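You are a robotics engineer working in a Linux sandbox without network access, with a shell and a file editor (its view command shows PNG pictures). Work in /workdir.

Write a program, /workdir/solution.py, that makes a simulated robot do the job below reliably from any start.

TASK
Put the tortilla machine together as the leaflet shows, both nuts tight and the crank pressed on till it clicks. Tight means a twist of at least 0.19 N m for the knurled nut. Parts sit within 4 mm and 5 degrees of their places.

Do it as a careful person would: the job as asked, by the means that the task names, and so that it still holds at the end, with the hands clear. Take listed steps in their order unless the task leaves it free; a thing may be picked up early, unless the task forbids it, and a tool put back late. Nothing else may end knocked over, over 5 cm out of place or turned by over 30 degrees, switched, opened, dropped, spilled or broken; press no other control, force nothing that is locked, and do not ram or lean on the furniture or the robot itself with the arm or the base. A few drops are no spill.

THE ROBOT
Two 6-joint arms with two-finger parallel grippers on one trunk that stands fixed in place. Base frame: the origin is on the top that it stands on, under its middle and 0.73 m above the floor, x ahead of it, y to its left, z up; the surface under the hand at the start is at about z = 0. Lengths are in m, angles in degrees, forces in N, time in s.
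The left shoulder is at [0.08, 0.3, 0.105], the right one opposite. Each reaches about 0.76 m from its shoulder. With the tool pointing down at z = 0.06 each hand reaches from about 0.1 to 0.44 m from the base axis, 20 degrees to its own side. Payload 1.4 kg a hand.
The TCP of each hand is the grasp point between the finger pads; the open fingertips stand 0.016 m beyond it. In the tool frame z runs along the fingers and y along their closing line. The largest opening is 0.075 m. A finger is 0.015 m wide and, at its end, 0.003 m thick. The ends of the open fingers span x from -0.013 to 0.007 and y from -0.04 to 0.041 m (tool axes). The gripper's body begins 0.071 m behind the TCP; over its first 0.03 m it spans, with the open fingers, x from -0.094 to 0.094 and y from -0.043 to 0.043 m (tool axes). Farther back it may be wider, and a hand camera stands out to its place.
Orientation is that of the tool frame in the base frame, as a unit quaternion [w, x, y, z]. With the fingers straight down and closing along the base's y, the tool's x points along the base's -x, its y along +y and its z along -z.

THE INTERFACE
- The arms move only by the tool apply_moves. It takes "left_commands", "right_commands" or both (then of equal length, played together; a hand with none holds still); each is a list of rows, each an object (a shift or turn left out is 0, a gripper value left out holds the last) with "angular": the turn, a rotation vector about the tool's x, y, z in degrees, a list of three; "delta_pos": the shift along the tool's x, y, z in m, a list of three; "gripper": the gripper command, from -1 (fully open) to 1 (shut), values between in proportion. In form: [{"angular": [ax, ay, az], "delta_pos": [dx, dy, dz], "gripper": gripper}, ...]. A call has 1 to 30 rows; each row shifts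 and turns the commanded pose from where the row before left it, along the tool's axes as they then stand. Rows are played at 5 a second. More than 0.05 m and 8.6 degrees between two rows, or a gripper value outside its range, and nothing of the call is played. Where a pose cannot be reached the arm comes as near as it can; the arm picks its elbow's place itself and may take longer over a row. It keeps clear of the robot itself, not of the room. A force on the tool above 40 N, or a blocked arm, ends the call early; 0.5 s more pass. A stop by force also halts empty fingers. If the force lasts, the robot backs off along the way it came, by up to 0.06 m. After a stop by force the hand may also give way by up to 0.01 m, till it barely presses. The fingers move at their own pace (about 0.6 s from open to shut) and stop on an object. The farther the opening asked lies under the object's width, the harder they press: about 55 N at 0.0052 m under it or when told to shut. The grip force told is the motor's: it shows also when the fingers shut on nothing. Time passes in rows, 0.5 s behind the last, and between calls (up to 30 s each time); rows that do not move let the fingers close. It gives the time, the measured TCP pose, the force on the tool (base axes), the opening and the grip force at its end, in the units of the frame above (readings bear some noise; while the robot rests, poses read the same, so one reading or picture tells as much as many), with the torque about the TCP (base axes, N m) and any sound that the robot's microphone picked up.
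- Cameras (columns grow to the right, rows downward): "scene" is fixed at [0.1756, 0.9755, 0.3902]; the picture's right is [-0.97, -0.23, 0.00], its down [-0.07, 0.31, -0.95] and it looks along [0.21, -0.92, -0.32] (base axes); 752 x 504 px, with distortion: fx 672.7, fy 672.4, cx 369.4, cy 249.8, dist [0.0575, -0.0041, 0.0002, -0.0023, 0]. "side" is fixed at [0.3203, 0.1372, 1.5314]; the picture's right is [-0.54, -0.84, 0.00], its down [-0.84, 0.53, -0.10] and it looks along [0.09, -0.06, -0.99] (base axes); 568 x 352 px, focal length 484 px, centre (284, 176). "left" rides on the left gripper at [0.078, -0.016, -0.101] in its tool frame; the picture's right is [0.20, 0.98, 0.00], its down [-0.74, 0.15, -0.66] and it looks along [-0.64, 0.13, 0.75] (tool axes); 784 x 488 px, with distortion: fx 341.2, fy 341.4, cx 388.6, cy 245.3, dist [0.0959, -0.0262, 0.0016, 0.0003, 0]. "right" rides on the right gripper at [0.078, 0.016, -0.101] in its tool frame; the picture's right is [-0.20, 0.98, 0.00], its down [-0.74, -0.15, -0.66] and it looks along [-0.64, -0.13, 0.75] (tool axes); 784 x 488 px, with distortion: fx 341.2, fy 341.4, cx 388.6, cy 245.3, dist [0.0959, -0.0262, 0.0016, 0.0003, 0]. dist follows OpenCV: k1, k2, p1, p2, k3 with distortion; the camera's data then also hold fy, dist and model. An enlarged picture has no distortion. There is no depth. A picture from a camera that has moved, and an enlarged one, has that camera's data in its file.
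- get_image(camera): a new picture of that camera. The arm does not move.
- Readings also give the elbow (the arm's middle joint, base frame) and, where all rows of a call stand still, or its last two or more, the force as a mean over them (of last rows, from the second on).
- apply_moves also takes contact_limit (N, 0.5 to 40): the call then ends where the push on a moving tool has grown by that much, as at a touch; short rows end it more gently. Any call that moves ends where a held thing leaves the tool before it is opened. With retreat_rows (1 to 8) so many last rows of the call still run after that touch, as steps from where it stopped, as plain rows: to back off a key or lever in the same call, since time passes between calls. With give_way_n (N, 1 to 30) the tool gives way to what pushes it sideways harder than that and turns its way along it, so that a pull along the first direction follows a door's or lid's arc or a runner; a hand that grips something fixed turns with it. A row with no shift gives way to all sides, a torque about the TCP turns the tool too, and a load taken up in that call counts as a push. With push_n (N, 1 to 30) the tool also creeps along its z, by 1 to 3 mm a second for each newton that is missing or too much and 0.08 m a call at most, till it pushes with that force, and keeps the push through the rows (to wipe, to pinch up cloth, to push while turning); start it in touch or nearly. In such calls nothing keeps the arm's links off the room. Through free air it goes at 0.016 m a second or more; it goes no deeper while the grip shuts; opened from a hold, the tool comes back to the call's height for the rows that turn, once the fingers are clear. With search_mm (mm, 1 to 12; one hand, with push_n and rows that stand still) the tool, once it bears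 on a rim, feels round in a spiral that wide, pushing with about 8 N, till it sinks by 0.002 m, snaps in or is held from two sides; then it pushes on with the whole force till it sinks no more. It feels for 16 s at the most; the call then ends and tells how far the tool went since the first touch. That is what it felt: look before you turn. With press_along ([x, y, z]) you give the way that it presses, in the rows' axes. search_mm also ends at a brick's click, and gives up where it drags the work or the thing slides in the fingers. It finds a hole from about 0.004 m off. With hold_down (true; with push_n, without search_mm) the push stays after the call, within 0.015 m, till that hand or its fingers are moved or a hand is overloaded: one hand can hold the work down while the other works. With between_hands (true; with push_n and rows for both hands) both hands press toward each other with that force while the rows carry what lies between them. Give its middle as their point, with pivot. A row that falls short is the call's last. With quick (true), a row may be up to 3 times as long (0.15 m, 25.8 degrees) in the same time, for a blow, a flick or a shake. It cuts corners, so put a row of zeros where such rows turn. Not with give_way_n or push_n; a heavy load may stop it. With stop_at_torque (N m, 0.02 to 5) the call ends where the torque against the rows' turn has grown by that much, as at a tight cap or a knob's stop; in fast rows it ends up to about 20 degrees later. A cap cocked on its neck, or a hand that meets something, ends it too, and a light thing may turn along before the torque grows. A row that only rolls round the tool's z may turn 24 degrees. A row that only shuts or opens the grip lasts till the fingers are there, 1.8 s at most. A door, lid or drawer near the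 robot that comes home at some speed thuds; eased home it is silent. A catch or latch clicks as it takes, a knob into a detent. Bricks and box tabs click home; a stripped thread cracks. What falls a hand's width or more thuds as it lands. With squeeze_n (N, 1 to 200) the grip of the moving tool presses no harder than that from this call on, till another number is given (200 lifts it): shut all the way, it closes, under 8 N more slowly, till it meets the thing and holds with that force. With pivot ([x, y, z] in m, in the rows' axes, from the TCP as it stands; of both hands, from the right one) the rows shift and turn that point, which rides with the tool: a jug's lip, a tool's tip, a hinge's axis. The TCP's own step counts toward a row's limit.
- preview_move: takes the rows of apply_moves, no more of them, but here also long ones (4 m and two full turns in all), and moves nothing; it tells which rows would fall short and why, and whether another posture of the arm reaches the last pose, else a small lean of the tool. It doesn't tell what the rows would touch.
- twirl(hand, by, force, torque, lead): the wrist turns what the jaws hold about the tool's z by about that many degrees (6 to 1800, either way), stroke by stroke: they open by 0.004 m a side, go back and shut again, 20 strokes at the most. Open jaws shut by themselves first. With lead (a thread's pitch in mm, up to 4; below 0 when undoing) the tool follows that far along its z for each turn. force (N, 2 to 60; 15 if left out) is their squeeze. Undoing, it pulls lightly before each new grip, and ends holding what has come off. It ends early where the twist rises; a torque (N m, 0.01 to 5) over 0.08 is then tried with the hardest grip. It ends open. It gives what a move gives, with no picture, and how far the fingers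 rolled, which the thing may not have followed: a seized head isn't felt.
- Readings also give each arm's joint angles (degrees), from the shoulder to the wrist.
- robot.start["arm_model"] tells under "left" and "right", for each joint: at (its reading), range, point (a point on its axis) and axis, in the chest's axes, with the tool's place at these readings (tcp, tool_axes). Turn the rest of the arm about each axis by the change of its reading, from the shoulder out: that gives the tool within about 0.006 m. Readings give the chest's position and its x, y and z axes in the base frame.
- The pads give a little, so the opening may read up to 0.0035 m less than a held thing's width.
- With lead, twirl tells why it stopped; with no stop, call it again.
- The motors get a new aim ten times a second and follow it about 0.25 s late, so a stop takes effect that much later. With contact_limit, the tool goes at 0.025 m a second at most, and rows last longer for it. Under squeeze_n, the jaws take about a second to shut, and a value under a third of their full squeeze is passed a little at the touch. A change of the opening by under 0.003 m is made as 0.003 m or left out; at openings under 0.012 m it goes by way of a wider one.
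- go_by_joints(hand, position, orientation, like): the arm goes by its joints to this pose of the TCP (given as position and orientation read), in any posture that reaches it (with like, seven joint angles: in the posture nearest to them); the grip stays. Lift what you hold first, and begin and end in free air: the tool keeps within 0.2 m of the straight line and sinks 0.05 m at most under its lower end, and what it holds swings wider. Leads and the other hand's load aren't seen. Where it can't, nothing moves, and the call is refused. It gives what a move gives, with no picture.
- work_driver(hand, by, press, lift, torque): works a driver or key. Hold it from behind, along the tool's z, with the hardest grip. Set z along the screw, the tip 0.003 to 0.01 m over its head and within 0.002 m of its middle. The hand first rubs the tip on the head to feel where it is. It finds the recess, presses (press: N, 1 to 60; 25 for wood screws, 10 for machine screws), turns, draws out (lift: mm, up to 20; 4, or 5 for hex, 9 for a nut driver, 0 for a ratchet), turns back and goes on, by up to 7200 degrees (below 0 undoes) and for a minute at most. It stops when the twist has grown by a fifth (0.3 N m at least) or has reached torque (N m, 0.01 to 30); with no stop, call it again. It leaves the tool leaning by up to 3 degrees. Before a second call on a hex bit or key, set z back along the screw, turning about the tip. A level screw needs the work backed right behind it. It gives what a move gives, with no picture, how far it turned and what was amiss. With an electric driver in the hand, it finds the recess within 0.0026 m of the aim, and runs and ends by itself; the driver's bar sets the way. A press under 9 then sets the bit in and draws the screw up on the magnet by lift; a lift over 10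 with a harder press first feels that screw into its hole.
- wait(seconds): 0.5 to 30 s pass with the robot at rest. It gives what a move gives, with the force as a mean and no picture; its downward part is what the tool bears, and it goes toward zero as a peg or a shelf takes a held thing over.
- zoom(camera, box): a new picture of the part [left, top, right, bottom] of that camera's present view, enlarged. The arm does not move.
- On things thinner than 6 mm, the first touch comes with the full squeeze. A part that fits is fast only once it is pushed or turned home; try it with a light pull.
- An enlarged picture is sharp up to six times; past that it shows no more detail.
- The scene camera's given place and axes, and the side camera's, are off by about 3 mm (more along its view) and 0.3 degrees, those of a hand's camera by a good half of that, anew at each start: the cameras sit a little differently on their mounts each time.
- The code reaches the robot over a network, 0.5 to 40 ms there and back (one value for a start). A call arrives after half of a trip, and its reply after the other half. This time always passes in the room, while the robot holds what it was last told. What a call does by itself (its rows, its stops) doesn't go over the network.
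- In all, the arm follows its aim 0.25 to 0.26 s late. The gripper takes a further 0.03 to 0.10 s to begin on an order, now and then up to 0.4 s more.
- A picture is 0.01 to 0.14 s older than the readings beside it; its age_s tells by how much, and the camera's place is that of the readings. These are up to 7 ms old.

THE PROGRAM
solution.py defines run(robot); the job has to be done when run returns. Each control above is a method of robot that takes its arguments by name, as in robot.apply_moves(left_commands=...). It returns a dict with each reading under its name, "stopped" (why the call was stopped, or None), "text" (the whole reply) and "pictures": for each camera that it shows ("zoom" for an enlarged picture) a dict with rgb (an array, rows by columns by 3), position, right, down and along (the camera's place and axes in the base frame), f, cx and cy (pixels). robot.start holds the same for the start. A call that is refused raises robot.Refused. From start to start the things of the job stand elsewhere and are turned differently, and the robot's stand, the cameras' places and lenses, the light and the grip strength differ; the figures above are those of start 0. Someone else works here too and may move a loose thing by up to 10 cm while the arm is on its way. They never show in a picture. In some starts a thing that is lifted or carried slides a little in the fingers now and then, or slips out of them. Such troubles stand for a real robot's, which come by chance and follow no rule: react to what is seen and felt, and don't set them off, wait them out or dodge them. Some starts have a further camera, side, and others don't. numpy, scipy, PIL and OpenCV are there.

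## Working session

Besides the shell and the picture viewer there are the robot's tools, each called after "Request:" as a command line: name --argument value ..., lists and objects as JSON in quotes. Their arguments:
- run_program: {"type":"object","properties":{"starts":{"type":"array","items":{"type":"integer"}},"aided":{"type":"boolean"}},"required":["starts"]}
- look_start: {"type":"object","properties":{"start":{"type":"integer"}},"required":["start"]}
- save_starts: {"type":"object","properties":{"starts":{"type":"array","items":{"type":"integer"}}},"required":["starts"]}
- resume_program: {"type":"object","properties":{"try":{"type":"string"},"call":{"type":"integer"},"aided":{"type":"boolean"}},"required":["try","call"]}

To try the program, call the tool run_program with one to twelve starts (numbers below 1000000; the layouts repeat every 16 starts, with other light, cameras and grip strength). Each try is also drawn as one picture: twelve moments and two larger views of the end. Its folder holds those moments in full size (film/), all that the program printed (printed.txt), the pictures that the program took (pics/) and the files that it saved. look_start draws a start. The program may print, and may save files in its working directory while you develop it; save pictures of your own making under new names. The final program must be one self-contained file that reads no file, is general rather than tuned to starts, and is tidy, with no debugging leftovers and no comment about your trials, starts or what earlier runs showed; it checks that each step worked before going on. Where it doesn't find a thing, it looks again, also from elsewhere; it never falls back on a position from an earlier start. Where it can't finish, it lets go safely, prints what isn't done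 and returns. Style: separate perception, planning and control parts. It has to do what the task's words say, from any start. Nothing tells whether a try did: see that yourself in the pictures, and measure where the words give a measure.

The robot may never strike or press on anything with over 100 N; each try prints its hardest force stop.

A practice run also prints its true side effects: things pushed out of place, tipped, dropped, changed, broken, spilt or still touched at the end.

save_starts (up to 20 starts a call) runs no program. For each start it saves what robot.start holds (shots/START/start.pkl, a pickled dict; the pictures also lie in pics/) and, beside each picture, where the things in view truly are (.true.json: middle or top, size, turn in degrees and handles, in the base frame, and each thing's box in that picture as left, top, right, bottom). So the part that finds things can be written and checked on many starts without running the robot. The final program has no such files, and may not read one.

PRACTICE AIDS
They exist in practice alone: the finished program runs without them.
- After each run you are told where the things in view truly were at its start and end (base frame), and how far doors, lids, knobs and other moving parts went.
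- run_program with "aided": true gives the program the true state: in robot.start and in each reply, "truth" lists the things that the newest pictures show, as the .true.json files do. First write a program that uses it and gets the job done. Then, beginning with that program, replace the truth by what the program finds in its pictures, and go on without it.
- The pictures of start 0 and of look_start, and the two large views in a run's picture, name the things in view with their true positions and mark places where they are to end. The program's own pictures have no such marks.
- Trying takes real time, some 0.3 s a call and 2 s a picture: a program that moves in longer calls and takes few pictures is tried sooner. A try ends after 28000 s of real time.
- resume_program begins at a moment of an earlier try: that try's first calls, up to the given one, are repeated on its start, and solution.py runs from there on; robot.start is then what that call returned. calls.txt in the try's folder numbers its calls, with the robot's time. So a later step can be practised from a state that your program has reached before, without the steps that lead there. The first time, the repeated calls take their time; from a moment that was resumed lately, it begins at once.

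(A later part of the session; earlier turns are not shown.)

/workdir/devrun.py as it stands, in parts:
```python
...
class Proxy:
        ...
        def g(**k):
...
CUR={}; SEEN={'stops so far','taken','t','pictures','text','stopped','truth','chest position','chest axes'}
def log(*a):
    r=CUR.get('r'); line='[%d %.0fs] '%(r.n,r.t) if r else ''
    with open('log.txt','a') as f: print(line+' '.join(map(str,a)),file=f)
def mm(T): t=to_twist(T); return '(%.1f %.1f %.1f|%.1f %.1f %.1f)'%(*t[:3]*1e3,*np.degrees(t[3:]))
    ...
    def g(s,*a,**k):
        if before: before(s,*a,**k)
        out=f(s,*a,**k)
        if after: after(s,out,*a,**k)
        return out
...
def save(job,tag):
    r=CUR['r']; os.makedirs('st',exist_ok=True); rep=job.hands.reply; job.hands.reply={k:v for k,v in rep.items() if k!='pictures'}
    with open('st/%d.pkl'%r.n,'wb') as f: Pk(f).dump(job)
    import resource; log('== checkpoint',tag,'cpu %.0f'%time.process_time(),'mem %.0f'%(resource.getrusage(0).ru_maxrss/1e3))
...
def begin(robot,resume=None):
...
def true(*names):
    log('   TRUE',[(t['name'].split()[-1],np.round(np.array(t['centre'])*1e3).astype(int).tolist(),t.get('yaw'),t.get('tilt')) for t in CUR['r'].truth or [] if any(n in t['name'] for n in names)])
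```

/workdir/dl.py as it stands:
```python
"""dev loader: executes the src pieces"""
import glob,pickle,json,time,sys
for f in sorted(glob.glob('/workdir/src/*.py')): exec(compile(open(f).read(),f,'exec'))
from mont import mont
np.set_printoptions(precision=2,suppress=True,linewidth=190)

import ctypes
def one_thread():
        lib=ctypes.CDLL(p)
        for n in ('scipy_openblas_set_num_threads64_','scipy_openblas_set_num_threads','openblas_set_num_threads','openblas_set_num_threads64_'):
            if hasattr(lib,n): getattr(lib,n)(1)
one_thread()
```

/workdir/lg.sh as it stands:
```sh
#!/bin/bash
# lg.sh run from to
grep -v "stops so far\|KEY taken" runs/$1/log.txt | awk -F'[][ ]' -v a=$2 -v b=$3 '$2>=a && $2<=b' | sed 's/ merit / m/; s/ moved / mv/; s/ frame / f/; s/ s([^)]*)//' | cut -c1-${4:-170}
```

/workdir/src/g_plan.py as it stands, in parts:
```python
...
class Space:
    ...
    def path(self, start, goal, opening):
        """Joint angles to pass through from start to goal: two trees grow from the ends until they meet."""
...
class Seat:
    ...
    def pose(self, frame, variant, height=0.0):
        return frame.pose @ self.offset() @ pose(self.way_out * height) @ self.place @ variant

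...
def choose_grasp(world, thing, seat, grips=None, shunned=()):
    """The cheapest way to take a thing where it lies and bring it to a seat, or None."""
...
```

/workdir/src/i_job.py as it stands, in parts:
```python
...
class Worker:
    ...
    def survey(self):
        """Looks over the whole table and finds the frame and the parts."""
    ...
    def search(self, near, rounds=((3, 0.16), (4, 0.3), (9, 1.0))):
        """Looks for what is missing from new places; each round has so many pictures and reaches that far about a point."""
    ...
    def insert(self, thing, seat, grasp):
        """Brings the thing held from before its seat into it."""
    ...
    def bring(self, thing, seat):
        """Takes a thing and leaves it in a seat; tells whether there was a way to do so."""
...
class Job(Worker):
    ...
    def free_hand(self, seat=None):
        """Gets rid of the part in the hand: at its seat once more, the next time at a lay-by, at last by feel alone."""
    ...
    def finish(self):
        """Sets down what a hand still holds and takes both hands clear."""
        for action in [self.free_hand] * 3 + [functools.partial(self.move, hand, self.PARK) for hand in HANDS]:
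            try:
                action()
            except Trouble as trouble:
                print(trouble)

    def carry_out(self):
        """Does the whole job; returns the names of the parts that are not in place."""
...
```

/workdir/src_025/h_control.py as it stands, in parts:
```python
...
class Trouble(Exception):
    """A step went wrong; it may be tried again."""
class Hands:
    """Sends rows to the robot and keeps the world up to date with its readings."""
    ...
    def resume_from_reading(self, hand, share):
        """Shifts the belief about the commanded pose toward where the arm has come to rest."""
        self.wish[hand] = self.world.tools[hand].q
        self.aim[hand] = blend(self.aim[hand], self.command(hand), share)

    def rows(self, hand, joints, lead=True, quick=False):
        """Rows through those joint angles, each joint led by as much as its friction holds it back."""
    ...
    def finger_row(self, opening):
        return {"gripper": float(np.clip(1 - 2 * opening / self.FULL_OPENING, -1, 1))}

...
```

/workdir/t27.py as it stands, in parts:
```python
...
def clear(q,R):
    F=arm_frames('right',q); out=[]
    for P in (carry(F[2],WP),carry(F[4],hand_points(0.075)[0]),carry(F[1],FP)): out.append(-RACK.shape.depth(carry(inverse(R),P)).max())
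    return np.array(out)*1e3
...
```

```bash
cd /workdir
cat > chaos.py <<'EOF'
"""practice only: opens the fingers in transit, as a slip would"""
from devrun import *
RNG=np.random.default_rng(start_number:=int(os.getcwd().split('start')[-1].split('_')[0]) if 'start' in os.getcwd() else 0)
ARMED=set()
_send=Hands.send
def send(s,hand,rows,**k):
    load=s.world.load(hand)
    if load is not None and load.kind in ARMED and len(rows)>9:
        ARMED.discard(load.kind); n=int(RNG.integers(4,8)); rows=[dict(r) for r in rows]
        rows[n-1].update(s.finger_row(s.world.tools[hand].opening+0.02)); _send(s,hand,rows[:n+2],**k)
        s.lead[hand],s.wish[hand]=np.zeros(6),s.world.tools[hand].q; s.resume_from_reading(hand,1.0)
        log('SLIP',load.kind.name,'row',n,'from',mm(load.pose)); raise Trouble('slipped')
    return _send(s,hand,rows,**k)
Hands.send=send
def drops(job):
    job.survey(); used=[]
    for seat in job.seats[::-1]:
        try:
            things=[t for t in job.world.all(seat.kind) if t not in used]
            if not things: continue
            ARMED.add(seat.kind)
            try: job.bring(things[0],seat)
            except Trouble as t: log('trouble',t)
            ARMED.clear(); job.free_hand(); before=list(job.world.things); job.search(job.last_seen)
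            for t in job.world.things:
                if t not in before:
                    used.append(t); g=choose_grasp(job.world,t,seat)
                    log('FOUND',t.kind.name,mm(t.pose),'tilt %.0f'%np.degrees(np.arccos(t.pose[2,2])),'grasp',g and round(g.cost,1))
            true(seat.name.split()[-1]); save(job,'drop')
        except Trouble as t: log('trouble2',t)
    job.finish()
EOF
cat > sol_mix.py <<'EOF'
import sys; sys.path.insert(0,'/workdir')
from devrun import *
@guarded
def run(robot):
    job=begin(robot); CUR['limit']=1900
    if int(os.getcwd().split('start')[-1].split('_')[0])>=1000:
        import chaos; chaos.drops(job)
    else: log('UNDONE',job.carry_out())
EOF
cp sol_mix.py solution.py; python -c "import chaos"
```

```text
(no output)
```

Request:
run_program --starts '[66,68,70,73,76,78,1008,1011,1013]' --aided true

```text
start 66: the program ran to its end; ended at 544 s after 278 calls; force stops 0; side effects: none; picture: runs/029_start66/film.png
truly, at the start (base frame, m): tortilla machine frame middle [0.325, 0.145, 0.062], turned -90.0 degrees; white roller middle [0.375, 0.453, 0.035], turned -180.0 degrees; blue roller middle [0.295, 0.464, 0.035], turned -180.0 degrees; bearing bar middle [0.44, 0.34, 0.022], turned -90.0 degrees; bearing bar middle [0.44, 0.288, 0.022], turned -90.0 degrees; gear guard middle [0.469, 0.485, 0.058], turned 0.0 degrees; dough hopper middle [0.439, -0.089, 0.034], turned -85.0 degrees; hopper lid middle [0.515, -0.275, 0.024], turned -19.0 degrees; tortilla slide middle [0.312, -0.092, 0.023], turned -85.0 degrees; knurled nut middle [0.345, 0.3, 0.016], turned -90.0 degrees; knurled nut middle [0.227, 0.408, 0.008], turned 83.0 degrees; machine crank middle [0.327, -0.249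, 0.018], turned 5.0 degrees; parts board middle [0.374, -0.162, 0.004], turned -85.0 degrees; pot cloth middle [0.656, -0.334, 0.222], its own corners [[0.739, -0.252, 0.134], [0.563, -0.382, 0.12], [0.57, -0.412, 0.143], [0.751, -0.277, 0.127]], 14% lying open; parts board middle [0.38, 0.415, 0.02], turned -90.0 degrees; second towel arm middle [0.657, -0.206, 0.28], turned to 77.0 degrees (shut 0.0, open 122.0)
truly, at the end (base frame, m): tortilla machine frame middle [0.325, 0.145, 0.062], turned -90.0 degrees; white roller middle [0.349, 0.125, 0.08], turned 180.0 degrees; blue roller middle [0.302, 0.136, 0.08], turned 180.0 degrees; bearing bar middle [0.325, 0.065, 0.099], turned -90.0 degrees; bearing bar middle [0.326, 0.202, 0.1], turned -90.0 degrees; gear guard middle [0.469, 0.485, 0.058], turned 0.0 degrees; dough hopper middle [0.439, -0.089, 0.034], turned -85.0 degrees; hopper lid middle [0.515, -0.275, 0.024], turned -19.0 degrees; tortilla slide middle [0.312, -0.092, 0.023], turned -85.0 degrees; knurled nut middle [0.278, 0.297, 0.016], turned -178.0 degrees; knurled nut middle [0.325, 0.065, 0.12], turned -99.0 degrees; machine crank middle [0.327, -0.249, 0.018], turned 5.0 degrees; parts board middle [0.38, 0.415, 0.02], turned -90.0 degrees; parts board middle [0.374, -0.162, 0.004], turned -85.0 degrees; tortilla machine leaflet middle [0.619, 0.422, 0.133], turned -90.0 degrees; pot cloth middle [0.656, -0.334, 0.222], its own corners [[0.739, -0.252, 0.134], [0.563, -0.382, 0.12], [0.57, -0.412, 0.143], [0.751, -0.277, 0.127]], 14% lying open
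truly, parts that move: second towel arm turns from 0 (shut) to 122 (open) degrees: 77 at the start, 77 to 77 on the way, 77 at the end; third towel arm turns from 0 (shut) to 122 (open) degrees: 117 at the start, 117 to 117 on the way, 117 at the end
nut: the nut is not where it was
nut: the nut cannot be gripped where it lies
nut: the nut cannot be gripped where it lies
nut: the nut cannot be gripped where it lies
nut: the nut cannot be gripped where it lies
nut: the nut cannot be gripped where it lies

start 68: the program ran to its end; ended at 971 s after 517 calls; force stops 0; side effects: none; picture: runs/029_start68/film.png
truly, at the start (base frame, m): tortilla machine frame middle [0.325, -0.005, 0.062], turned -90.0 degrees; white roller middle [0.375, 0.303, 0.035], turned -180.0 degrees; blue roller middle [0.295, 0.314, 0.035], turned -180.0 degrees; bearing bar middle [0.44, 0.19, 0.022], turned -90.0 degrees; bearing bar middle [0.44, 0.138, 0.022], turned -90.0 degrees; gear guard middle [0.469, 0.335, 0.058], turned 0.0 degrees; dough hopper middle [0.471, -0.251, 0.034], turned -96.0 degrees; hopper lid middle [0.431, -0.46, 0.025], turned 90.0 degrees; tortilla slide middle [0.345, -0.23, 0.023], turned -96.0 degrees; knurled nut middle [0.446, 0.249, 0.016], turned 143.0 degrees; knurled nut middle [0.236, 0.229, 0.008], turned -120.0 degrees; machine crank middle [0.331, -0.387, 0.018], turned -6.0 degrees; parts board middle [0.38, 0.265, 0.02], turned -90.0 degrees; parts board middle [0.393, -0.31, 0.004], turned -96.0 degrees; tortilla machine leaflet middle [0.62, 0.242, 0.133], turned -90.0 degrees; glass cloth middle [0.665, -0.242, 0.151], its own corners [[0.763, -0.305, 0.049], [0.587, -0.167, 0.047], [0.576, -0.179, 0.05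], [0.745, -0.32, 0.05]], 13% lying open
truly, at the end (base frame, m): tortilla machine frame middle [0.325, -0.005, 0.062], turned -90.0 degrees; white roller middle [0.349, -0.023, 0.08], turned 180.0 degrees; blue roller middle [0.301, -0.014, 0.08], turned 180.0 degrees; bearing bar middle [0.325, -0.086, 0.099], turned -90.0 degrees; bearing bar middle [0.325, 0.05, 0.099], turned -90.0 degrees; gear guard middle [0.325, 0.072, 0.061], turned -90.0 degrees; dough hopper middle [0.324, -0.018, 0.131], turned -90.0 degrees; hopper lid middle [0.324, -0.017, 0.167], turned 90.0 degrees; tortilla slide middle [0.321, -0.018, 0.027], turned -90.0 degrees; knurled nut middle [0.325, 0.051, 0.12], turned 60.0 degrees; knurled nut middle [0.325, -0.085, 0.12], turned 152.0 degrees; machine crank middle [0.347, -0.135, 0.054], turned 180.0 degrees; parts board middle [0.393, -0.31, 0.004], turned -96.0 degrees; parts board middle [0.38, 0.265, 0.02], turned -90.0 degrees; pot cloth middle [0.656, -0.484, 0.222], its own corners [[0.739, -0.402, 0.134], [0.563, -0.532, 0.12], [0.57, -0.562, 0.143], [0.751, -0.427, 0.127]], 14% lying open; second towel arm middle [0.657, -0.356, 0.28], turned to 77.0 degrees (shut 0.0, open 122.0)
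truly, parts that move: second towel arm turns from 0 (shut) to 122 (open) degrees: 77 at the start, 77 to 77 on the way, 77 at the end; lowest towel arm turns from 0 (shut) to 122 (open) degrees: 42 at the start, 42 to 42 on the way, 42 at the end

start 70: the program ran to its end; ended at 948 s after 508 calls; force stops 0; side effects: none; picture: runs/029_start70/film.png
truly, at the start (base frame, m): tortilla machine frame middle [0.325, -0.055, 0.062], turned -90.0 degrees; white roller middle [0.375, 0.253, 0.035], turned -180.0 degrees; blue roller middle [0.295, 0.264, 0.035], turned -180.0 degrees; bearing bar middle [0.44, 0.14, 0.022], turned -90.0 degrees; bearing bar middle [0.463, 0.06, 0.018], turned -37.0 degrees; gear guard middle [0.469, 0.285, 0.058], turned 0.0 degrees; dough hopper middle [0.509, -0.26, 0.033], turned 93.0 degrees; hopper lid middle [0.488, -0.516, 0.025], turned 171.0 degrees; tortilla slide middle [0.353, -0.321, 0.023], turned -82.0 degrees; knurled nut middle [0.428, 0.274, 0.016], turned 168.0 degrees; knurled nut middle [0.289, 0.1, 0.016], turned -90.0 degrees; machine crank middle [0.378, -0.478, 0.018], turned 8.0 degrees; parts board middle [0.38, 0.215, 0.02], turned -90.0 degrees; parts board middle [0.42, -0.388, 0.004], turned -82.0 degrees; tortilla machine leaflet middle [0.623, 0.184, 0.133], turned -90.0 degrees; glass cloth middle [0.665, -0.292, 0.151], its own corners [[0.763, -0.355, 0.049], [0.587, -0.217, 0.047], [0.576, -0.229, 0.05], [0.745, -0.37, 0.05]], 13% lying open
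truly, at the end (base frame, m): tortilla machine frame middle [0.325, -0.055, 0.062], turned -90.0 degrees; white roller middle [0.348, -0.072, 0.08], turned -180.0 degrees; blue roller middle [0.302, -0.062, 0.08], turned -180.0 degrees; bearing bar middle [0.325, -0.136, 0.099], turned -90.0 degrees; bearing bar middle [0.325, 0.001, 0.1], turned 90.0 degrees; gear guard middle [0.325, 0.022, 0.061], turned -90.0 degrees; dough hopper middle [0.326, -0.067, 0.131], turned 90.0 degrees; hopper lid middle [0.325, -0.066, 0.168], turned -90.0 degrees; tortilla slide middle [0.321, -0.068, 0.027], turned -90.0 degrees; knurled nut middle [0.325, -0.135, 0.12], turned -94.0 degrees; machine crank middle [0.348, -0.185, 0.054], turned 179.0 degrees; parts board middle [0.42, -0.388, 0.004], turned -82.0 degrees; parts board middle [0.383, 0.215, 0.02], turned -90.0 degrees; second towel arm middle [0.657, -0.406, 0.28], turned to 77.0 degrees (shut 0.0, open 122.0); pot cloth middle [0.656, -0.534, 0.222], its own corners [[0.739, -0.452, 0.134], [0.563, -0.582, 0.12], [0.57, -0.612, 0.143], [0.751, -0.477, 0.127]], 14% lying open; glass cloth middle [0.665, -0.292, 0.151], its own corners [[0.763, -0.355, 0.049], [0.587, -0.217, 0.047], [0.576, -0.229, 0.05], [0.745, -0.37, 0.05]], 13% lying open
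truly, parts that move: second towel arm turns from 0 (shut) to 122 (open) degrees: 77 at the start, 77 to 77 on the way, 77 at the end; lowest towel arm turns from 0 (shut) to 122 (open) degrees: 42 at the start, 42 to 42 on the way, 42 at the end

start 73: the program ran to its end; ended at 910 s after 483 calls; force stops 0; side effects: none; picture: runs/029_start73/film.png
truly, at the start (base frame, m): tortilla machine frame middle [0.325, 0.045, 0.062], turned -90.0 degrees; white roller middle [0.375, 0.353, 0.035], turned -180.0 degrees; blue roller middle [0.295, 0.364, 0.035], turned -180.0 degrees; bearing bar middle [0.427, 0.308, 0.022], turned -1.0 degrees; bearing bar middle [0.44, 0.188, 0.022], turned -90.0 degrees; gear guard middle [0.469, 0.385, 0.058], turned 0.0 degrees; dough hopper middle [0.471, -0.13, 0.033], turned 92.0 degrees; hopper lid middle [0.497, -0.362, 0.025], turned 48.0 degrees; tortilla slide middle [0.332, -0.172, 0.023], turned -92.0 degrees; knurled nut middle [0.469, 0.279, 0.016], turned 105.0 degrees; knurled nut middle [0.289, 0.2, 0.016], turned -90.0 degrees; machine crank middle [0.329, -0.33, 0.018], turned -2.0 degrees; parts board middle [0.38, 0.315, 0.02], turned -90.0 degrees; parts board middle [0.386, -0.249, 0.004], turned -92.0 degrees; tortilla machine leaflet middle [0.621, 0.279, 0.133], turned -91.0 degrees; glass cloth middle [0.665, -0.192, 0.151], its own corners [[0.763, -0.255, 0.049], [0.587, -0.117, 0.047], [0.576, -0.129, 0.05], [0.745, -0.27, 0.05]], 13% lying open
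truly, at the end (base frame, m): tortilla machine frame middle [0.325, 0.045, 0.062], turned -90.0 degrees; white roller middle [0.349, 0.028, 0.08], turned -180.0 degrees; blue roller middle [0.302, 0.035, 0.08], turned 180.0 degrees; bearing bar middle [0.326, 0.101, 0.099], turned 90.0 degrees; bearing bar middle [0.325, -0.035, 0.099], turned -90.0 degrees; gear guard middle [0.325, 0.123, 0.062], turned -90.0 degrees; dough hopper middle [0.326, 0.033, 0.131], turned 90.0 degrees; hopper lid middle [0.326, 0.033, 0.168], turned 90.0 degrees; tortilla slide middle [0.321, 0.032, 0.027], turned -90.0 degrees; knurled nut middle [0.325, -0.035, 0.12], turned -86.0 degrees; knurled nut middle [0.325, 0.101, 0.12], turned -119.0 degrees; machine crank middle [0.348, -0.085, 0.054], turned 180.0 degrees; parts board middle [0.38, 0.315, 0.02], turned -90.0 degrees; parts board middle [0.386, -0.249, 0.004], turned -92.0 degrees; tortilla machine leaflet middle [0.621, 0.279, 0.133], turned -91.0 degrees; pot cloth middle [0.656, -0.434, 0.222], its own corners [[0.739, -0.352, 0.134], [0.563, -0.482, 0.12], [0.57, -0.512, 0.143], [0.751, -0.377, 0.127]], 14% lying open
truly, parts that move: second towel arm turns from 0 (shut) to 122 (open) degrees: 77 at the start, 77 to 77 on the way, 77 at the end; lowest towel arm turns from 0 (shut) to 122 (open) degrees: 42 at the start, 42 to 42 on the way, 42 at the end

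start 76: the program ran to its end; ended at 991 s after 528 calls; force stops 0; side effects: none; picture: runs/029_start76/film.png
truly, at the start (base frame, m): tortilla machine frame middle [0.325, 0.145, 0.062], turned -90.0 degrees; white roller middle [0.375, 0.453, 0.035], turned -180.0 degrees; blue roller middle [0.295, 0.464, 0.035], turned -180.0 degrees; bearing bar middle [0.44, 0.34, 0.022], turned -90.0 degrees; bearing bar middle [0.44, 0.288, 0.022], turned -90.0 degrees; gear guard middle [0.469, 0.485, 0.058], turned 0.0 degrees; dough hopper middle [0.476, -0.136, 0.034], turned -92.0 degrees; hopper lid middle [0.438, -0.308, 0.025], turned -96.0 degrees; tortilla slide middle [0.349, -0.125, 0.023], turned -92.0 degrees; knurled nut middle [0.427, 0.387, 0.016], turned 108.0 degrees; knurled nut middle [0.289, 0.3, 0.016], turned -90.0 degrees; machine crank middle [0.348, -0.284, 0.018], turned -2.0 degrees; parts board middle [0.404, -0.202, 0.004], turned -92.0 degrees; parts board middle [0.38, 0.415, 0.02], turned -90.0 degrees; tortilla machine leaflet middle [0.623, 0.414, 0.133], turned -89.0 degrees; pot cloth middle [0.656, -0.334, 0.222], its own corners [[0.739, -0.252, 0.134], [0.563, -0.382, 0.12], [0.57, -0.412, 0.143], [0.751, -0.277, 0.127]], 14% lying open
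truly, at the end (base frame, m): tortilla machine frame middle [0.325, 0.145, 0.062], turned -90.0 degrees; white roller middle [0.349, 0.128, 0.08], turned -180.0 degrees; blue roller middle [0.302, 0.139, 0.08], turned -180.0 degrees; bearing bar middle [0.326, 0.201, 0.1], turned -90.0 degrees; bearing bar middle [0.325, 0.065, 0.099], turned -90.0 degrees; gear guard middle [0.324, 0.222, 0.061], turned -90.0 degrees; dough hopper middle [0.326, 0.134, 0.131], turned -90.0 degrees; hopper lid middle [0.327, 0.135, 0.168], turned -90.0 degrees; tortilla slide middle [0.321, 0.133, 0.027], turned -90.0 degrees; knurled nut middle [0.325, 0.065, 0.12], turned -100.0 degrees; knurled nut middle [0.325, 0.201, 0.12], turned 122.0 degrees; machine crank middle [0.348, 0.015, 0.054], turned 180.0 degrees; parts board middle [0.38, 0.415, 0.02], turned -90.0 degrees; parts board middle [0.404, -0.202, 0.004], turned -92.0 degrees; tortilla machine leaflet middle [0.623, 0.414, 0.133], turned -89.0 degrees; pot cloth middle [0.656, -0.334, 0.222], its own corners [[0.739, -0.252, 0.134], [0.563, -0.382, 0.12], [0.57, -0.412, 0.143], [0.751, -0.277, 0.127]], 14% lying open
truly, parts that move: second towel arm turns from 0 (shut) to 122 (open) degrees: 77 at the start, 77 to 77 on the way, 77 at the end; third towel arm turns from 0 (shut) to 122 (open) degrees: 117 at the start, 117 to 117 on the way, 117 at the end; lowest towel arm turns from 0 (shut) to 122 (open) degrees: 42 at the start, 42 to 42 on the way, 42 at the end

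start 78: the program ran to its end; ended at 1116 s after 563 calls; force stops 0; side effects: none; picture: runs/029_start78/film.png
truly, at the start (base frame, m): tortilla machine frame middle [0.325, -0.055, 0.062], turned -90.0 degrees; white roller middle [0.375, 0.253, 0.035], turned -180.0 degrees; blue roller middle [0.295, 0.264, 0.035], turned -180.0 degrees; bearing bar middle [0.44, 0.14, 0.022], turned -90.0 degrees; bearing bar middle [0.44, 0.088, 0.022], turned -90.0 degrees; gear guard middle [0.469, 0.285, 0.058], turned 0.0 degrees; dough hopper middle [0.467, -0.298, 0.033], turned -120.0 degrees; hopper lid middle [0.472, -0.505, 0.025], turned -83.0 degrees; tortilla slide middle [0.317, -0.356, 0.023], turned -83.0 degrees; knurled nut middle [0.446, 0.198, 0.016], turned -121.0 degrees; knurled nut middle [0.289, 0.1, 0.016], turned -90.0 degrees; machine crank middle [0.34, -0.513, 0.018], turned 7.0 degrees; parts board middle [0.38, 0.215, 0.02], turned -90.0 degrees; parts board middle [0.383, -0.424, 0.004], turned -83.0 degrees; tortilla machine leaflet middle [0.62, 0.156, 0.133], turned -91.0 degrees; glass cloth middle [0.665, -0.292, 0.151], its own corners [[0.763, -0.355, 0.049], [0.587, -0.217, 0.047], [0.576, -0.229, 0.05], [0.745, -0.37, 0.05]], 13% lying open
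truly, at the end (base frame, m): tortilla machine frame middle [0.325, -0.055, 0.062], turned -90.0 degrees; white roller middle [0.349, -0.072, 0.08], turned 180.0 degrees; blue roller middle [0.302, -0.064, 0.08], turned 180.0 degrees; bearing bar middle [0.326, 0.0, 0.099], turned -89.0 degrees; bearing bar middle [0.325, -0.136, 0.1], turned -90.0 degrees; gear guard middle [0.325, 0.022, 0.061], turned -90.0 degrees; dough hopper middle [0.326, -0.068, 0.131], turned -90.0 degrees; hopper lid middle [0.326, -0.067, 0.168], turned 90.0 degrees; tortilla slide middle [0.32, -0.068, 0.027], turned -91.0 degrees; knurled nut middle [0.325, 0.001, 0.12], turned 58.0 degrees; knurled nut middle [0.325, -0.135, 0.121], turned 12.0 degrees; machine crank middle [0.348, -0.185, 0.054], turned 179.0 degrees; parts board middle [0.383, -0.424, 0.004], turned -83.0 degrees; parts board middle [0.38, 0.215, 0.02], turned -90.0 degrees; second towel arm middle [0.657, -0.406, 0.28], turned to 77.0 degrees (shut 0.0, open 122.0); pot cloth middle [0.656, -0.534, 0.222], its own corners [[0.739, -0.452, 0.134], [0.563, -0.582, 0.12], [0.57, -0.612, 0.143], [0.751, -0.477, 0.127]], 14% lying open
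truly, parts that move: second towel arm turns from 0 (shut) to 122 (open) degrees: 77 at the start, 77 to 77 on the way, 77 at the end; lowest towel arm turns from 0 (shut) to 122 (open) degrees: 42 at the start, 42 to 42 on the way, 42 at the end; third towel arm turns from 0 (shut) to 122 (open) degrees: 117 at the start, 117 to 117 on the way, 117 at the end; top towel arm turns from 0 (shut) to 122 (open) degrees: 12 at the start, 12 to 12 on the way, 12 at the end

start 1008: the program ran to its end; ended at 376 s after 198 calls; force stops 0; side effects: none; picture: runs/029_start1008/film.png
truly, at the start (base frame, m): tortilla machine frame middle [0.325, 0.045, 0.062], turned -90.0 degrees; white roller middle [0.375, 0.353, 0.035], turned -180.0 degrees; blue roller middle [0.295, 0.364, 0.035], turned -180.0 degrees; bearing bar middle [0.446, 0.171, 0.018], turned 153.0 degrees; bearing bar middle [0.432, 0.434, 0.022], turned -174.0 degrees; gear guard middle [0.469, 0.385, 0.058], turned 0.0 degrees; dough hopper middle [0.494, -0.234, 0.032], turned -93.0 degrees; hopper lid middle [0.462, -0.392, 0.025], turned -128.0 degrees; tortilla slide middle [0.323, -0.198, 0.023], turned -94.0 degrees; knurled nut middle [0.436, 0.292, 0.016], turned 30.0 degrees; knurled nut middle [0.289, 0.2, 0.016], turned -90.0 degrees; machine crank middle [0.315, -0.356, 0.018], turned -4.0 degrees; parts board middle [0.38, 0.315, 0.02], turned -90.0 degrees; parts board middle [0.375, -0.277, 0.004], turned -94.0 degrees; tortilla machine leaflet middle [0.625, 0.3, 0.133], turned -90.0 degrees; glass cloth middle [0.665, -0.192, 0.151], its own corners [[0.763, -0.255, 0.049], [0.587, -0.117, 0.047], [0.576, -0.129, 0.05], [0.745, -0.27, 0.05]], 13%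 lying open
truly, at the end (base frame, m): 
truly, parts that move: second towel arm turns from 0 (shut) to 122 (open) degrees: 77 at the start, 77 to 77 on the way, 77 at the end; third towel arm turns from 0 (shut) to 122 (open) degrees: 117 at the start, 117 to 117 on the way, 117 at the end; lowest towel arm turns from 0 (shut) to 122 (open) degrees: 42 at the start, 42 to 42 on the way, 42 at the end

start 1011: the program ran to its end; ended at 515 s after 272 calls; force stops 0; side effects: none; picture: runs/029_start1011/film.png
truly, at the start (base frame, m): tortilla machine frame middle [0.325, 0.095, 0.062], turned -90.0 degrees; white roller middle [0.379, 0.415, 0.035], turned -179.0 degrees; blue roller middle [0.299, 0.425, 0.035], turned -179.0 degrees; bearing bar middle [0.437, 0.335, 0.022], turned 5.0 degrees; bearing bar middle [0.447, 0.251, 0.022], turned -89.0 degrees; gear guard middle [0.473, 0.449, 0.058], turned 1.0 degrees; dough hopper middle [0.446, -0.174, 0.034], turned -87.0 degrees; hopper lid middle [0.472, -0.38, 0.025], turned -22.0 degrees; tortilla slide middle [0.319, -0.174, 0.023], turned -87.0 degrees; knurled nut middle [0.352, 0.262, 0.016], turned -89.0 degrees; knurled nut middle [0.296, 0.261, 0.016], turned -89.0 degrees; machine crank middle [0.33, -0.331, 0.018], turned 3.0 degrees; parts board middle [0.38, -0.246, 0.004], turned -87.0 degrees; parts board middle [0.385, 0.377, 0.02], turned -89.0 degrees; tortilla machine leaflet middle [0.625, 0.35, 0.133], turned -90.0 degrees; pot cloth middle [0.656, -0.384, 0.222], its own corners [[0.739, -0.302, 0.134], [0.563, -0.432, 0.12], [0.57, -0.462, 0.143], [0.751, -0.327, 0.127]], 14% lying open
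truly, at the end (base frame, m): tortilla machine frame middle [0.325, 0.095, 0.062], turned -90.0 degrees; white roller middle [0.379, 0.415, 0.035], turned -179.0 degrees; blue roller middle [0.298, 0.425, 0.035], turned -179.0 degrees; bearing bar middle [0.436, 0.335, 0.022], turned 3.0 degrees; bearing bar middle [0.447, 0.252, 0.022], turned -89.0 degrees; gear guard middle [0.466, 0.343, 0.033], turned 3.0 degrees; dough hopper middle [0.462, -0.161, 0.034], turned -88.0 degrees; hopper lid middle [0.455, -0.415, 0.022], turned -20.0 degrees; tortilla slide middle [0.337, -0.093, 0.023], turned -87.0 degrees; knurled nut middle [0.35, 0.261, 0.016], turned -89.0 degrees; knurled nut middle [0.266, 0.216, 0.009], turned 109.0 degrees; machine crank middle [0.331, -0.328, 0.018], turned 7.0 degrees; parts board middle [0.384, 0.377, 0.02], turned -89.0 degrees; parts board middle [0.38, -0.246, 0.004], turned -87.0 degrees; tortilla machine leaflet middle [0.625, 0.35, 0.133], turned -90.0 degrees; pot cloth middle [0.656, -0.384, 0.222], its own corners [[0.739, -0.302, 0.134], [0.563, -0.432, 0.12], [0.57, -0.462, 0.143], [0.751, -0.327, 0.127]], 14% lying open
truly, parts that move: second towel arm turns from 0 (shut) to 122 (open) degrees: 77 at the start, 77 to 77 on the way, 77 at the end; third towel arm turns from 0 (shut) to 122 (open) degrees: 117 at the start, 117 to 117 on the way, 117 at the end; lowest towel arm turns from 0 (shut) to 122 (open) degrees: 42 at the start, 42 to 42 on the way, 42 at the end

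start 1013: the program ran to its end; ended at 458 s after 250 calls; force stops 0; side effects: none; picture: runs/029_start1013/film.png
truly, at the start (base frame, m): tortilla machine frame middle [0.325, 0.045, 0.062], turned -90.0 degrees; white roller middle [0.375, 0.353, 0.035], turned -180.0 degrees; blue roller middle [0.295, 0.364, 0.035], turned -180.0 degrees; bearing bar middle [0.44, 0.24, 0.022], turned -90.0 degrees; bearing bar middle [0.44, 0.188, 0.022], turned -90.0 degrees; gear guard middle [0.469, 0.385, 0.058], turned 0.0 degrees; dough hopper middle [0.485, -0.192, 0.034], turned -98.0 degrees; hopper lid middle [0.51, -0.352, 0.025], turned 50.0 degrees; tortilla slide middle [0.36, -0.167, 0.023], turned -98.0 degrees; knurled nut middle [0.345, 0.2, 0.016], turned -90.0 degrees; knurled nut middle [0.289, 0.2, 0.016], turned -90.0 degrees; machine crank middle [0.342, -0.324, 0.018], turned -8.0 degrees; parts board middle [0.38, 0.315, 0.02], turned -90.0 degrees; parts board middle [0.406, -0.249, 0.004], turned -98.0 degrees; tortilla machine leaflet middle [0.625, 0.3, 0.133], turned -90.0 degrees; glass cloth middle [0.665, -0.192, 0.151], its own corners [[0.763, -0.255, 0.049], [0.587, -0.117, 0.047], [0.576, -0.129, 0.05], [0.745, -0.27, 0.05]], 13% lying open
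truly, at the end (base frame, m): tortilla machine frame middle [0.325, 0.045, 0.062], turned -90.0 degrees; white roller middle [0.376, 0.353, 0.035], turned 0.0 degrees; blue roller middle [0.33, 0.352, 0.031], turned -180.0 degrees; bearing bar middle [0.396, 0.166, 0.022], turned -87.0 degrees; bearing bar middle [0.473, 0.234, 0.022], turned -168.0 degrees; gear guard middle [0.433, 0.379, 0.032], turned -180.0 degrees; dough hopper middle [0.482, -0.183, 0.039], turned -99.0 degrees; hopper lid middle [0.524, -0.406, 0.023], turned 48.0 degrees; tortilla slide middle [0.388, -0.112, 0.026], turned -99.0 degrees; knurled nut middle [0.34, 0.188, 0.016], turned 113.0 degrees; knurled nut middle [0.318, 0.16, 0.014], turned 83.0 degrees; machine crank middle [0.298, -0.324, 0.018], turned -15.0 degrees; parts board middle [0.381, 0.315, 0.02], turned -90.0 degrees; parts board middle [0.406, -0.249, 0.004], turned -98.0 degrees; pot cloth middle [0.656, -0.434, 0.222], its own corners [[0.739, -0.352, 0.134], [0.563, -0.482, 0.12], [0.57, -0.512, 0.143], [0.751, -0.377, 0.127]], 14% lying open; tortilla machine leaflet middle [0.625, 0.3, 0.133], turned -90.0 degrees
truly, parts that move: second towel arm turns from 0 (shut) to 122 (open) degrees: 77 at the start, 77 to 77 on the way, 77 at the end; third towel arm turns from 0 (shut) to 122 (open) degrees: 117 at the start, 117 to 117 on the way, 117 at the end; lowest towel arm turns from 0 (shut) to 122 (open) degrees: 42 at the start, 42 to 42 on the way, 42 at the end
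```

```bash
cd /workdir; cat > ev.sh <<'EOF'
#!/bin/bash
# ev.sh runprefix : notable events per start
for d in runs/$1*; do [ -f $d/log.txt ] || continue; echo "== $d"; grep -E "PRINT|NOT TAKEN|wiggle F|straightened|look again|search |STOP.*(force|left the|blocked)|UNDONE|Traceback|Error|free spot" $d/log.txt | sed 's/ merit / m/; s/ moved.*//; s/ [0-9]*s\]/]/; s/; the commanded.*//' | cut -c1-90 | uniq | tr '\n' ';'; echo; done
EOF
chmod +x ev.sh; ./ev.sh "029_start[67]"; for d in runs/029_start10*; do echo == $d; grep -E "SLIP|FOUND|trouble|searched|Traceback|Error" $d/log.txt | grep -v "slipped\|missing \[\]" | cut -c1-120; done; grep -h checkpoint runs/029_start78/log.txt | tail -1
```

```text
== runs/029_start66
[247]  wiggle False;[252]  look l nut m0.01 NOT TAKEN;[254]  look r nut m0.02 NOT TAKEN;[255] PRINT nut: the nut is not where it was;[255] look again nut;[257]  look l nut m0.02 NOT TAKEN;[260]  look r nut m0.00 NOT TAKEN;[260] search [327. 197. 119.] ['nut'];[276] PRINT nut: the nut cannot be gripped where it lies;[278] UNDONE ['nut', 'gear guard', 'hopper', 'lid', 'slide', 'crank'];
== runs/029_start68
[517] UNDONE [];
== runs/029_start70
[392]  wiggle False;[508] UNDONE [];
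== runs/029_start73
[226]  look r bearing bar m0.35 NOT TAKEN;[483] UNDONE [];
== runs/029_start76
[396]  wiggle False;[410]  wiggle False;[528] UNDONE [];
== runs/029_start78
[324] straightened (0.7 67.6 86.1|-0.1 0.0 1.5);[361] straightened (0.7 67.0 86.1|-0.1 0.0 1.2);[563] UNDONE [];
== runs/029_start1008
[48 95s] SLIP crank row 5 from (266.7 -242.9 68.8|-0.9 11.7 -1.7)
[53 102s] FOUND crank (269.5 -269.4 11.8|-1.5 -0.9 -2.1) tilt 2 grasp None
[63 119s] SLIP slide row 4 from (335.9 -160.7 97.9|5.4 -9.1 -7.4)
[70 128s] FOUND slide (330.1 -187.5 9.6|0.1 0.2 -7.1) tilt 0 grasp 0.0
[81 154s] SLIP lid row 5 from (380.5 -334.8 112.0|1.7 6.0 155.4)
[88 165s] FOUND lid (396.0 -347.6 7.9|1.1 0.3 151.4) tilt 1 grasp 0.9
[99 187s] SLIP hopper row 7 from (457.5 -134.0 123.8|2.0 -1.9 -0.4)
[106 196s] FOUND hopper (461.8 -178.2 5.3|-0.7 0.8 0.2) tilt 1 grasp 0.6
[117 219s] SLIP gear guard row 6 from (416.3 220.2 69.7|-1.3 -0.0 42.3)
[124 229s] FOUND gear guard (508.6 259.5 9.9|-63.6 -51.2 64.4) tilt 76 grasp None
[147 276s] SLIP bearing bar row 4 from (421.2 142.7 109.9|1.5 -3.8 44.0)
[154 287s] FOUND bearing bar (543.9 143.1 7.0|35.1 -50.9 -86.5) tilt 55 grasp 5.8
[166 314s] SLIP bearing bar row 4 from (457.1 357.9 62.9|0.8 0.1 81.1)
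[173 324s] FOUND bearing bar (434.9 432.0 9.6|-0.6 -1.2 96.3) tilt 1 grasp 1.3
[183 345s] SLIP blue roller row 7 from (351.9 280.0 125.4|0.7 -3.5 -0.6)
[190 358s] FOUND blue roller (331.1 335.1 32.6|0.4 -0.1 -0.0) tilt 0 grasp None
== runs/029_start1011
[48 94s] SLIP crank row 5 from (294.3 -287.2 139.9|-10.5 -21.3 -8.1)
[55 103s] FOUND crank (299.9 -301.2 15.0|-4.4 1.8 6.0) tilt 5 grasp 4.7
[67 122s] SLIP slide row 5 from (334.3 -41.2 127.8|8.7 -11.2 6.4)
[76 140s] FOUND slide (338.4 -95.1 24.0|-8.7 -12.7 3.0) tilt 15 grasp 0.1
[88 168s] SLIP lid row 4 from (416.7 -460.1 161.4|-17.4 12.3 74.2)
[95 177s] FOUND lid (452.9 -417.9 4.8|5.6 -3.2 69.4) tilt 6 grasp 0.8
[107 201s] SLIP hopper row 6 from (458.2 -128.2 103.5|-3.0 -4.0 1.4)
[115 215s] FOUND hopper (460.7 -163.0 7.9|0.1 -0.1 -178.3) tilt 0 grasp 1.7
[126 236s] SLIP gear guard row 5 from (438.7 308.1 67.9|-1.5 -0.5 53.1)
[133 245s] FOUND gear guard (501.9 376.0 20.6|-26.4 -82.2 95.8) tilt 74 grasp None
[144 268s] SLIP nut row 4 from (352.1 258.0 67.9|0.1 -0.6 -12.7)
[151 276s] FOUND nut (351.9 264.3 6.8|0.3 -0.3 -0.3) tilt 0 grasp 1.0
[161 294s] SLIP nut row 6 from (330.1 192.5 145.3|-6.5 -15.5 33.0)
[168 303s] FOUND nut (267.4 220.8 0.7|9.5 1.4 0.0) tilt 10 grasp 1.4
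[190 344s] SLIP blue roller row 4 from (329.9 399.4 95.9|1.8 -1.3 1.3)
[224 403s] searched; missing ['blue roller']
[236 435s] SLIP white roller row 5 from (402.8 388.8 117.6|0.8 -2.1 1.0)
[270 497s] searched; missing ['blue roller', 'white roller']
== runs/029_start1013
[47 93s] SLIP crank row 4 from (271.7 -274.0 79.6|-4.2 7.8 -8.6)
[54 102s] FOUND crank (281.2 -288.1 18.0|0.7 -1.3 -15.2) tilt 1 grasp 1.7
[64 120s] SLIP slide row 7 from (383.6 -93.0 147.3|11.4 -12.1 -8.9)
[71 128s] FOUND slide (387.8 -113.8 12.0|1.8 -1.1 -9.5) tilt 2 grasp 0.0
[81 153s] SLIP lid row 5 from (517.3 -431.9 214.7|-30.3 6.5 132.1)
[88 162s] FOUND lid (521.5 -409.1 5.6|8.7 2.7 137.3) tilt 7 grasp 3.0
[98 181s] SLIP hopper row 4 from (465.9 -126.6 86.9|-2.7 -1.7 171.0)
[105 190s] FOUND hopper (478.5 -185.5 13.0|12.4 -0.9 170.4) tilt 8 grasp 0.9
[117 214s] SLIP gear guard row 7 from (413.1 217.2 70.4|-1.9 -0.7 40.3)
[151 285s] FOUND gear guard (441.8 400.8 -3.5|19.1 -22.0 98.4) tilt 26 grasp None
[162 312s] SLIP nut row 6 from (338.1 134.1 135.1|0.4 0.2 -0.9)
[169 321s] FOUND nut (348.1 188.3 3.8|-5.1 -32.9 13.1) tilt 33 grasp None
[180 344s] SLIP nut row 7 from (314.4 126.4 137.2|-2.1 3.1 -29.9)
[187 354s] FOUND nut (327.2 161.4 -0.4|-3.7 -24.5 1.7) tilt 25 grasp None
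[197 372s] SLIP bearing bar row 5 from (349.3 119.7 127.2|-2.0 -5.5 1.0)
[204 381s] FOUND bearing bar (401.5 166.9 6.5|-0.2 -0.3 2.6) tilt 0 grasp 2.5
[214 398s] SLIP bearing bar row 6 from (433.6 122.8 102.2|-1.2 0.8 0.8)
[221 406s] FOUND bearing bar (478.2 233.4 6.7|-0.8 -0.2 101.7) tilt 1 grasp 2.6
[235 430s] SLIP blue roller row 6 from (341.4 303.5 114.1|1.1 -0.9 -0.5)
[242 440s] FOUND blue roller (334.7 347.7 32.8|0.5 0.1 -0.2) tilt 1 grasp None
[555 1094s] == checkpoint crank cpu 199 mem 326
```

```bash
cd /workdir && ./lg.sh 029_start66 221 276 150 | grep -v "checkpoint\|stroke" | head -32
```

```text
[223 425s]  look l bearing bar m0.76  mv(0.1 0.2 -0.0|-0.0 0.0 0.2) at (0.3 -68.4 86.6|-0.2 -0.1 -0.5) fram 0.65/1509
[225 429s]  look l bearing bar m0.86  mv(0.0 -0.1 0.0|0.0 0.0 0.1) at (0.3 -68.5 86.6|-0.1 -0.1 -0.4) blue 0.81/598
[227 433s]  look l bearing bar m0.82  mv(0.0 0.0 -0.0|0.0 -0.0 -0.0) at (0.4 -68.5 86.6|-0.1 -0.1 -0.4) whit 0.89/319
[227 433s] screwed ['(0.4 -68.5 86.6|-0.1 -0.1 -0.4)', '(0.4 69.0 86.9|0.6 0.1 0.2)']
[227 433s]  misfit 0.35
[227 433s] DONE nut (0.1 -68.1 113.3|-0.0 -0.0 -163.7)
[229 441s]  look l nut m0.84  mv(-0.6 -0.6 0.0|-0.0 0.0 -0.0) at (20.5 168.4 7.0|0.5 -0.6 -0.4) fram 0.75/768
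[231 443s]  look l nut m0.85  mv(-0.0 0.0 0.2|-0.0 0.0 -0.1) at (20.5 168.4 7.2|0.4 -0.6 -0.5) fram 0.77/1315
[231 443s] approach nut left c1.1 rel0.0 w24.8 (-3.3 -1.9 20.0|-44.1 164.5 3.9)
[234 448s]  fingers l 0.0 -> 22.4 F 52.5
[236 450s]  look l nut m0.83  mv(-0.8 1.2 0.0|0.2 0.3 0.5) at (18.9 170.0 33.8|0.5 -0.0 -0.2) fram 0.75/1185
[238 454s]  look l nut m0.85  mv(0.5 0.3 -0.0|0.0 0.2 0.3) at (-1.4 65.9 139.3|0.1 0.2 -44.9) blue 0.83/909
[241 457s]  look l nut m0.85  mv(0.0 0.3 0.2|-0.0 0.1 -0.0) at (0.1 67.8 126.4|-0.1 0.1 -45.2) blue 0.85/905
[243 460s]  lower 7.0->-1.0: 3.3 [ 3. -1.  4.]
[247 472s]  wiggle False
[249 473s]  look l nut m0.84  mv(-0.2 -0.2 0.0|0.1 0.0 -0.0) at (-0.2 68.0 122.4|-0.2 -0.9 -45.1) blue 0.85/896
[252 476s]  look l nut m0.01 NOT TAKEN mv(0.0 0.0 -0.0|0.0 0.0 -0.0) at (-0.2 67.9 119.2|-0.2 -0.9 -45.1) blue 0.85/896
[253 482s]  lookout True [50. -2. 95. 68. 75. 60.]
[254 482s]  look r nut m0.02 NOT TAKEN mv(0.0 0.0 0.0|-0.0 0.0 -0.0) at (-0.2 67.9 119.2|-0.2 -0.9 -45.1) bear 0.71/372
[255 486s] PRINT nut: the nut is not where it was
[255 486s] FAILED nut 
[255 486s] look again nut
[257 488s]  look l nut m0.02 NOT TAKEN mv(0.0 -0.0 0.0|0.0 0.0 -0.0) at (-0.2 67.9 119.2|-0.2 -0.9 -45.1) fram 0.74/932
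[260 495s]  look r nut m0.00 NOT TAKEN mv(0.0 -0.0 0.0|0.0 0.0 -0.0) at (-0.2 67.9 119.2|-0.2 -0.9 -45.1) -
[260 495s] search [327. 197. 119.] ['nut']
[276 529s] searched; missing []
[276 529s] approach: no grasp
[276 529s] approach: no grasp
[276 529s] PRINT nut: the nut cannot be gripped where it lies
[276 529s] FAILED nut 
[276 529s] approach: no grasp
[276 529s] approach: no grasp
```

```bash
cd /workdir && python crop.py 029_start66 241:270,190,540,400 249:270,190,540,400 249:270,190,540,400:o 252:200,150,620,480 257:0,0,784,488 276:0,0,784,488:o; python - <<'EOF'
from devrun import *
class R: start=None; Refused=Exception
job=load('runs/029_start66/st/276.pkl',Proxy(R))
for t in job.world.all(NUT): print(mm(t.pose),np.degrees(np.arccos(t.pose[2,2])))
EOF
grep -h -A2 "wiggle" runs/02[4-9]*/log.txt | grep -B2 -A0 "look . nut" | grep -o "wiggle.*\|lower.*:\s[-0-9.]*\| at ([^|]*" | tr '\n' ' ' | cut -c1-1500
```

```text
(327.2 61.1 113.5|-0.6 -0.1 -165.2) 0.4469740983634879
(282.5 294.2 0.4|-0.1 -0.3 -2.2) 0.3664714896588511
wiggle True lower 1.1->-1.0: -0.7  at (-0.4 -67.4 118.3 wiggle True lower 1.4->-1.0: -0.8  at (-0.3 68.4 118.7 wiggle True lower 1.9->-1.0: -0.0  at (-0.3 -67.0 119.5 wiggle True lower 1.1->-1.0: -1.1  at (-1.2 -67.4 118.3 wiggle True lower 0.5->-1.0: -1.0  at (-0.6 -63.7 115.3 wiggle True lower 2.1->-1.0: 0.2  at (-0.5 66.8 119.0 wiggle True lower 1.6->-1.0: -0.7  at (-0.2 -67.6 119.1 wiggle True lower 1.0->-1.0: -0.7  at (-0.7 67.2 118.2 wiggle True lower 0.9->-1.0: -1.2  at (-1.0 -67.7 118.4 wiggle True lower 1.3->-1.0: -1.0  at (-1.0 -67.6 118.1 wiggle True lower 0.8->-1.0: -0.6  at (-0.8 -68.4 118.4 wiggle True lower 1.3->-1.0: -0.4  at (-0.5 67.2 118.7 wiggle True lower 1.5->-1.0: -0.5  at (4.7 -70.0 118.5 wiggle True lower 1.5->-1.0: -0.5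  at (7.0 -68.7 118.6 wiggle True lower 1.3->-1.0: -0.6  at (6.1 -68.4 118.5 wiggle True lower 0.7->-1.0: -1.1  at (7.2 -69.0 118.3 wiggle True lower 1.2->-1.0: -0.6  at (-0.4 -66.9 118.5 wiggle True lower 0.5->-1.0: 0.3  at (-0.5 68.0 119.5 wiggle True lower 0.3->-1.0: -1.2  at (-1.5 -67.6 117.9 wiggle True lower 0.9->-1.0: 0.1  at (0.5 67.4 120.1 wiggle True lower 0.1->-1.0: -0.4  at (0.2 67.5 118.3 wiggle True lower 1.0->-1.0: -0.5  at (-0.8 66.8 118.5 wiggle True lower 1.6->-1.0: 0.9  at (-0.0 -67.8 120.4 wiggle False  at (0.4 -68.4 122.4 wiggle False  at (-0.2 68.0 122.4  at (-0.2 67.9 119.2 wiggle True lower 0.9->-1.0: -0.7  at (1.1 -67.1 118.4 wiggle True lower 0.7->-1.0: -0.5  at (-0.1 68.4 118.7 wiggle True lower 1.8->-1.0: 0.
```

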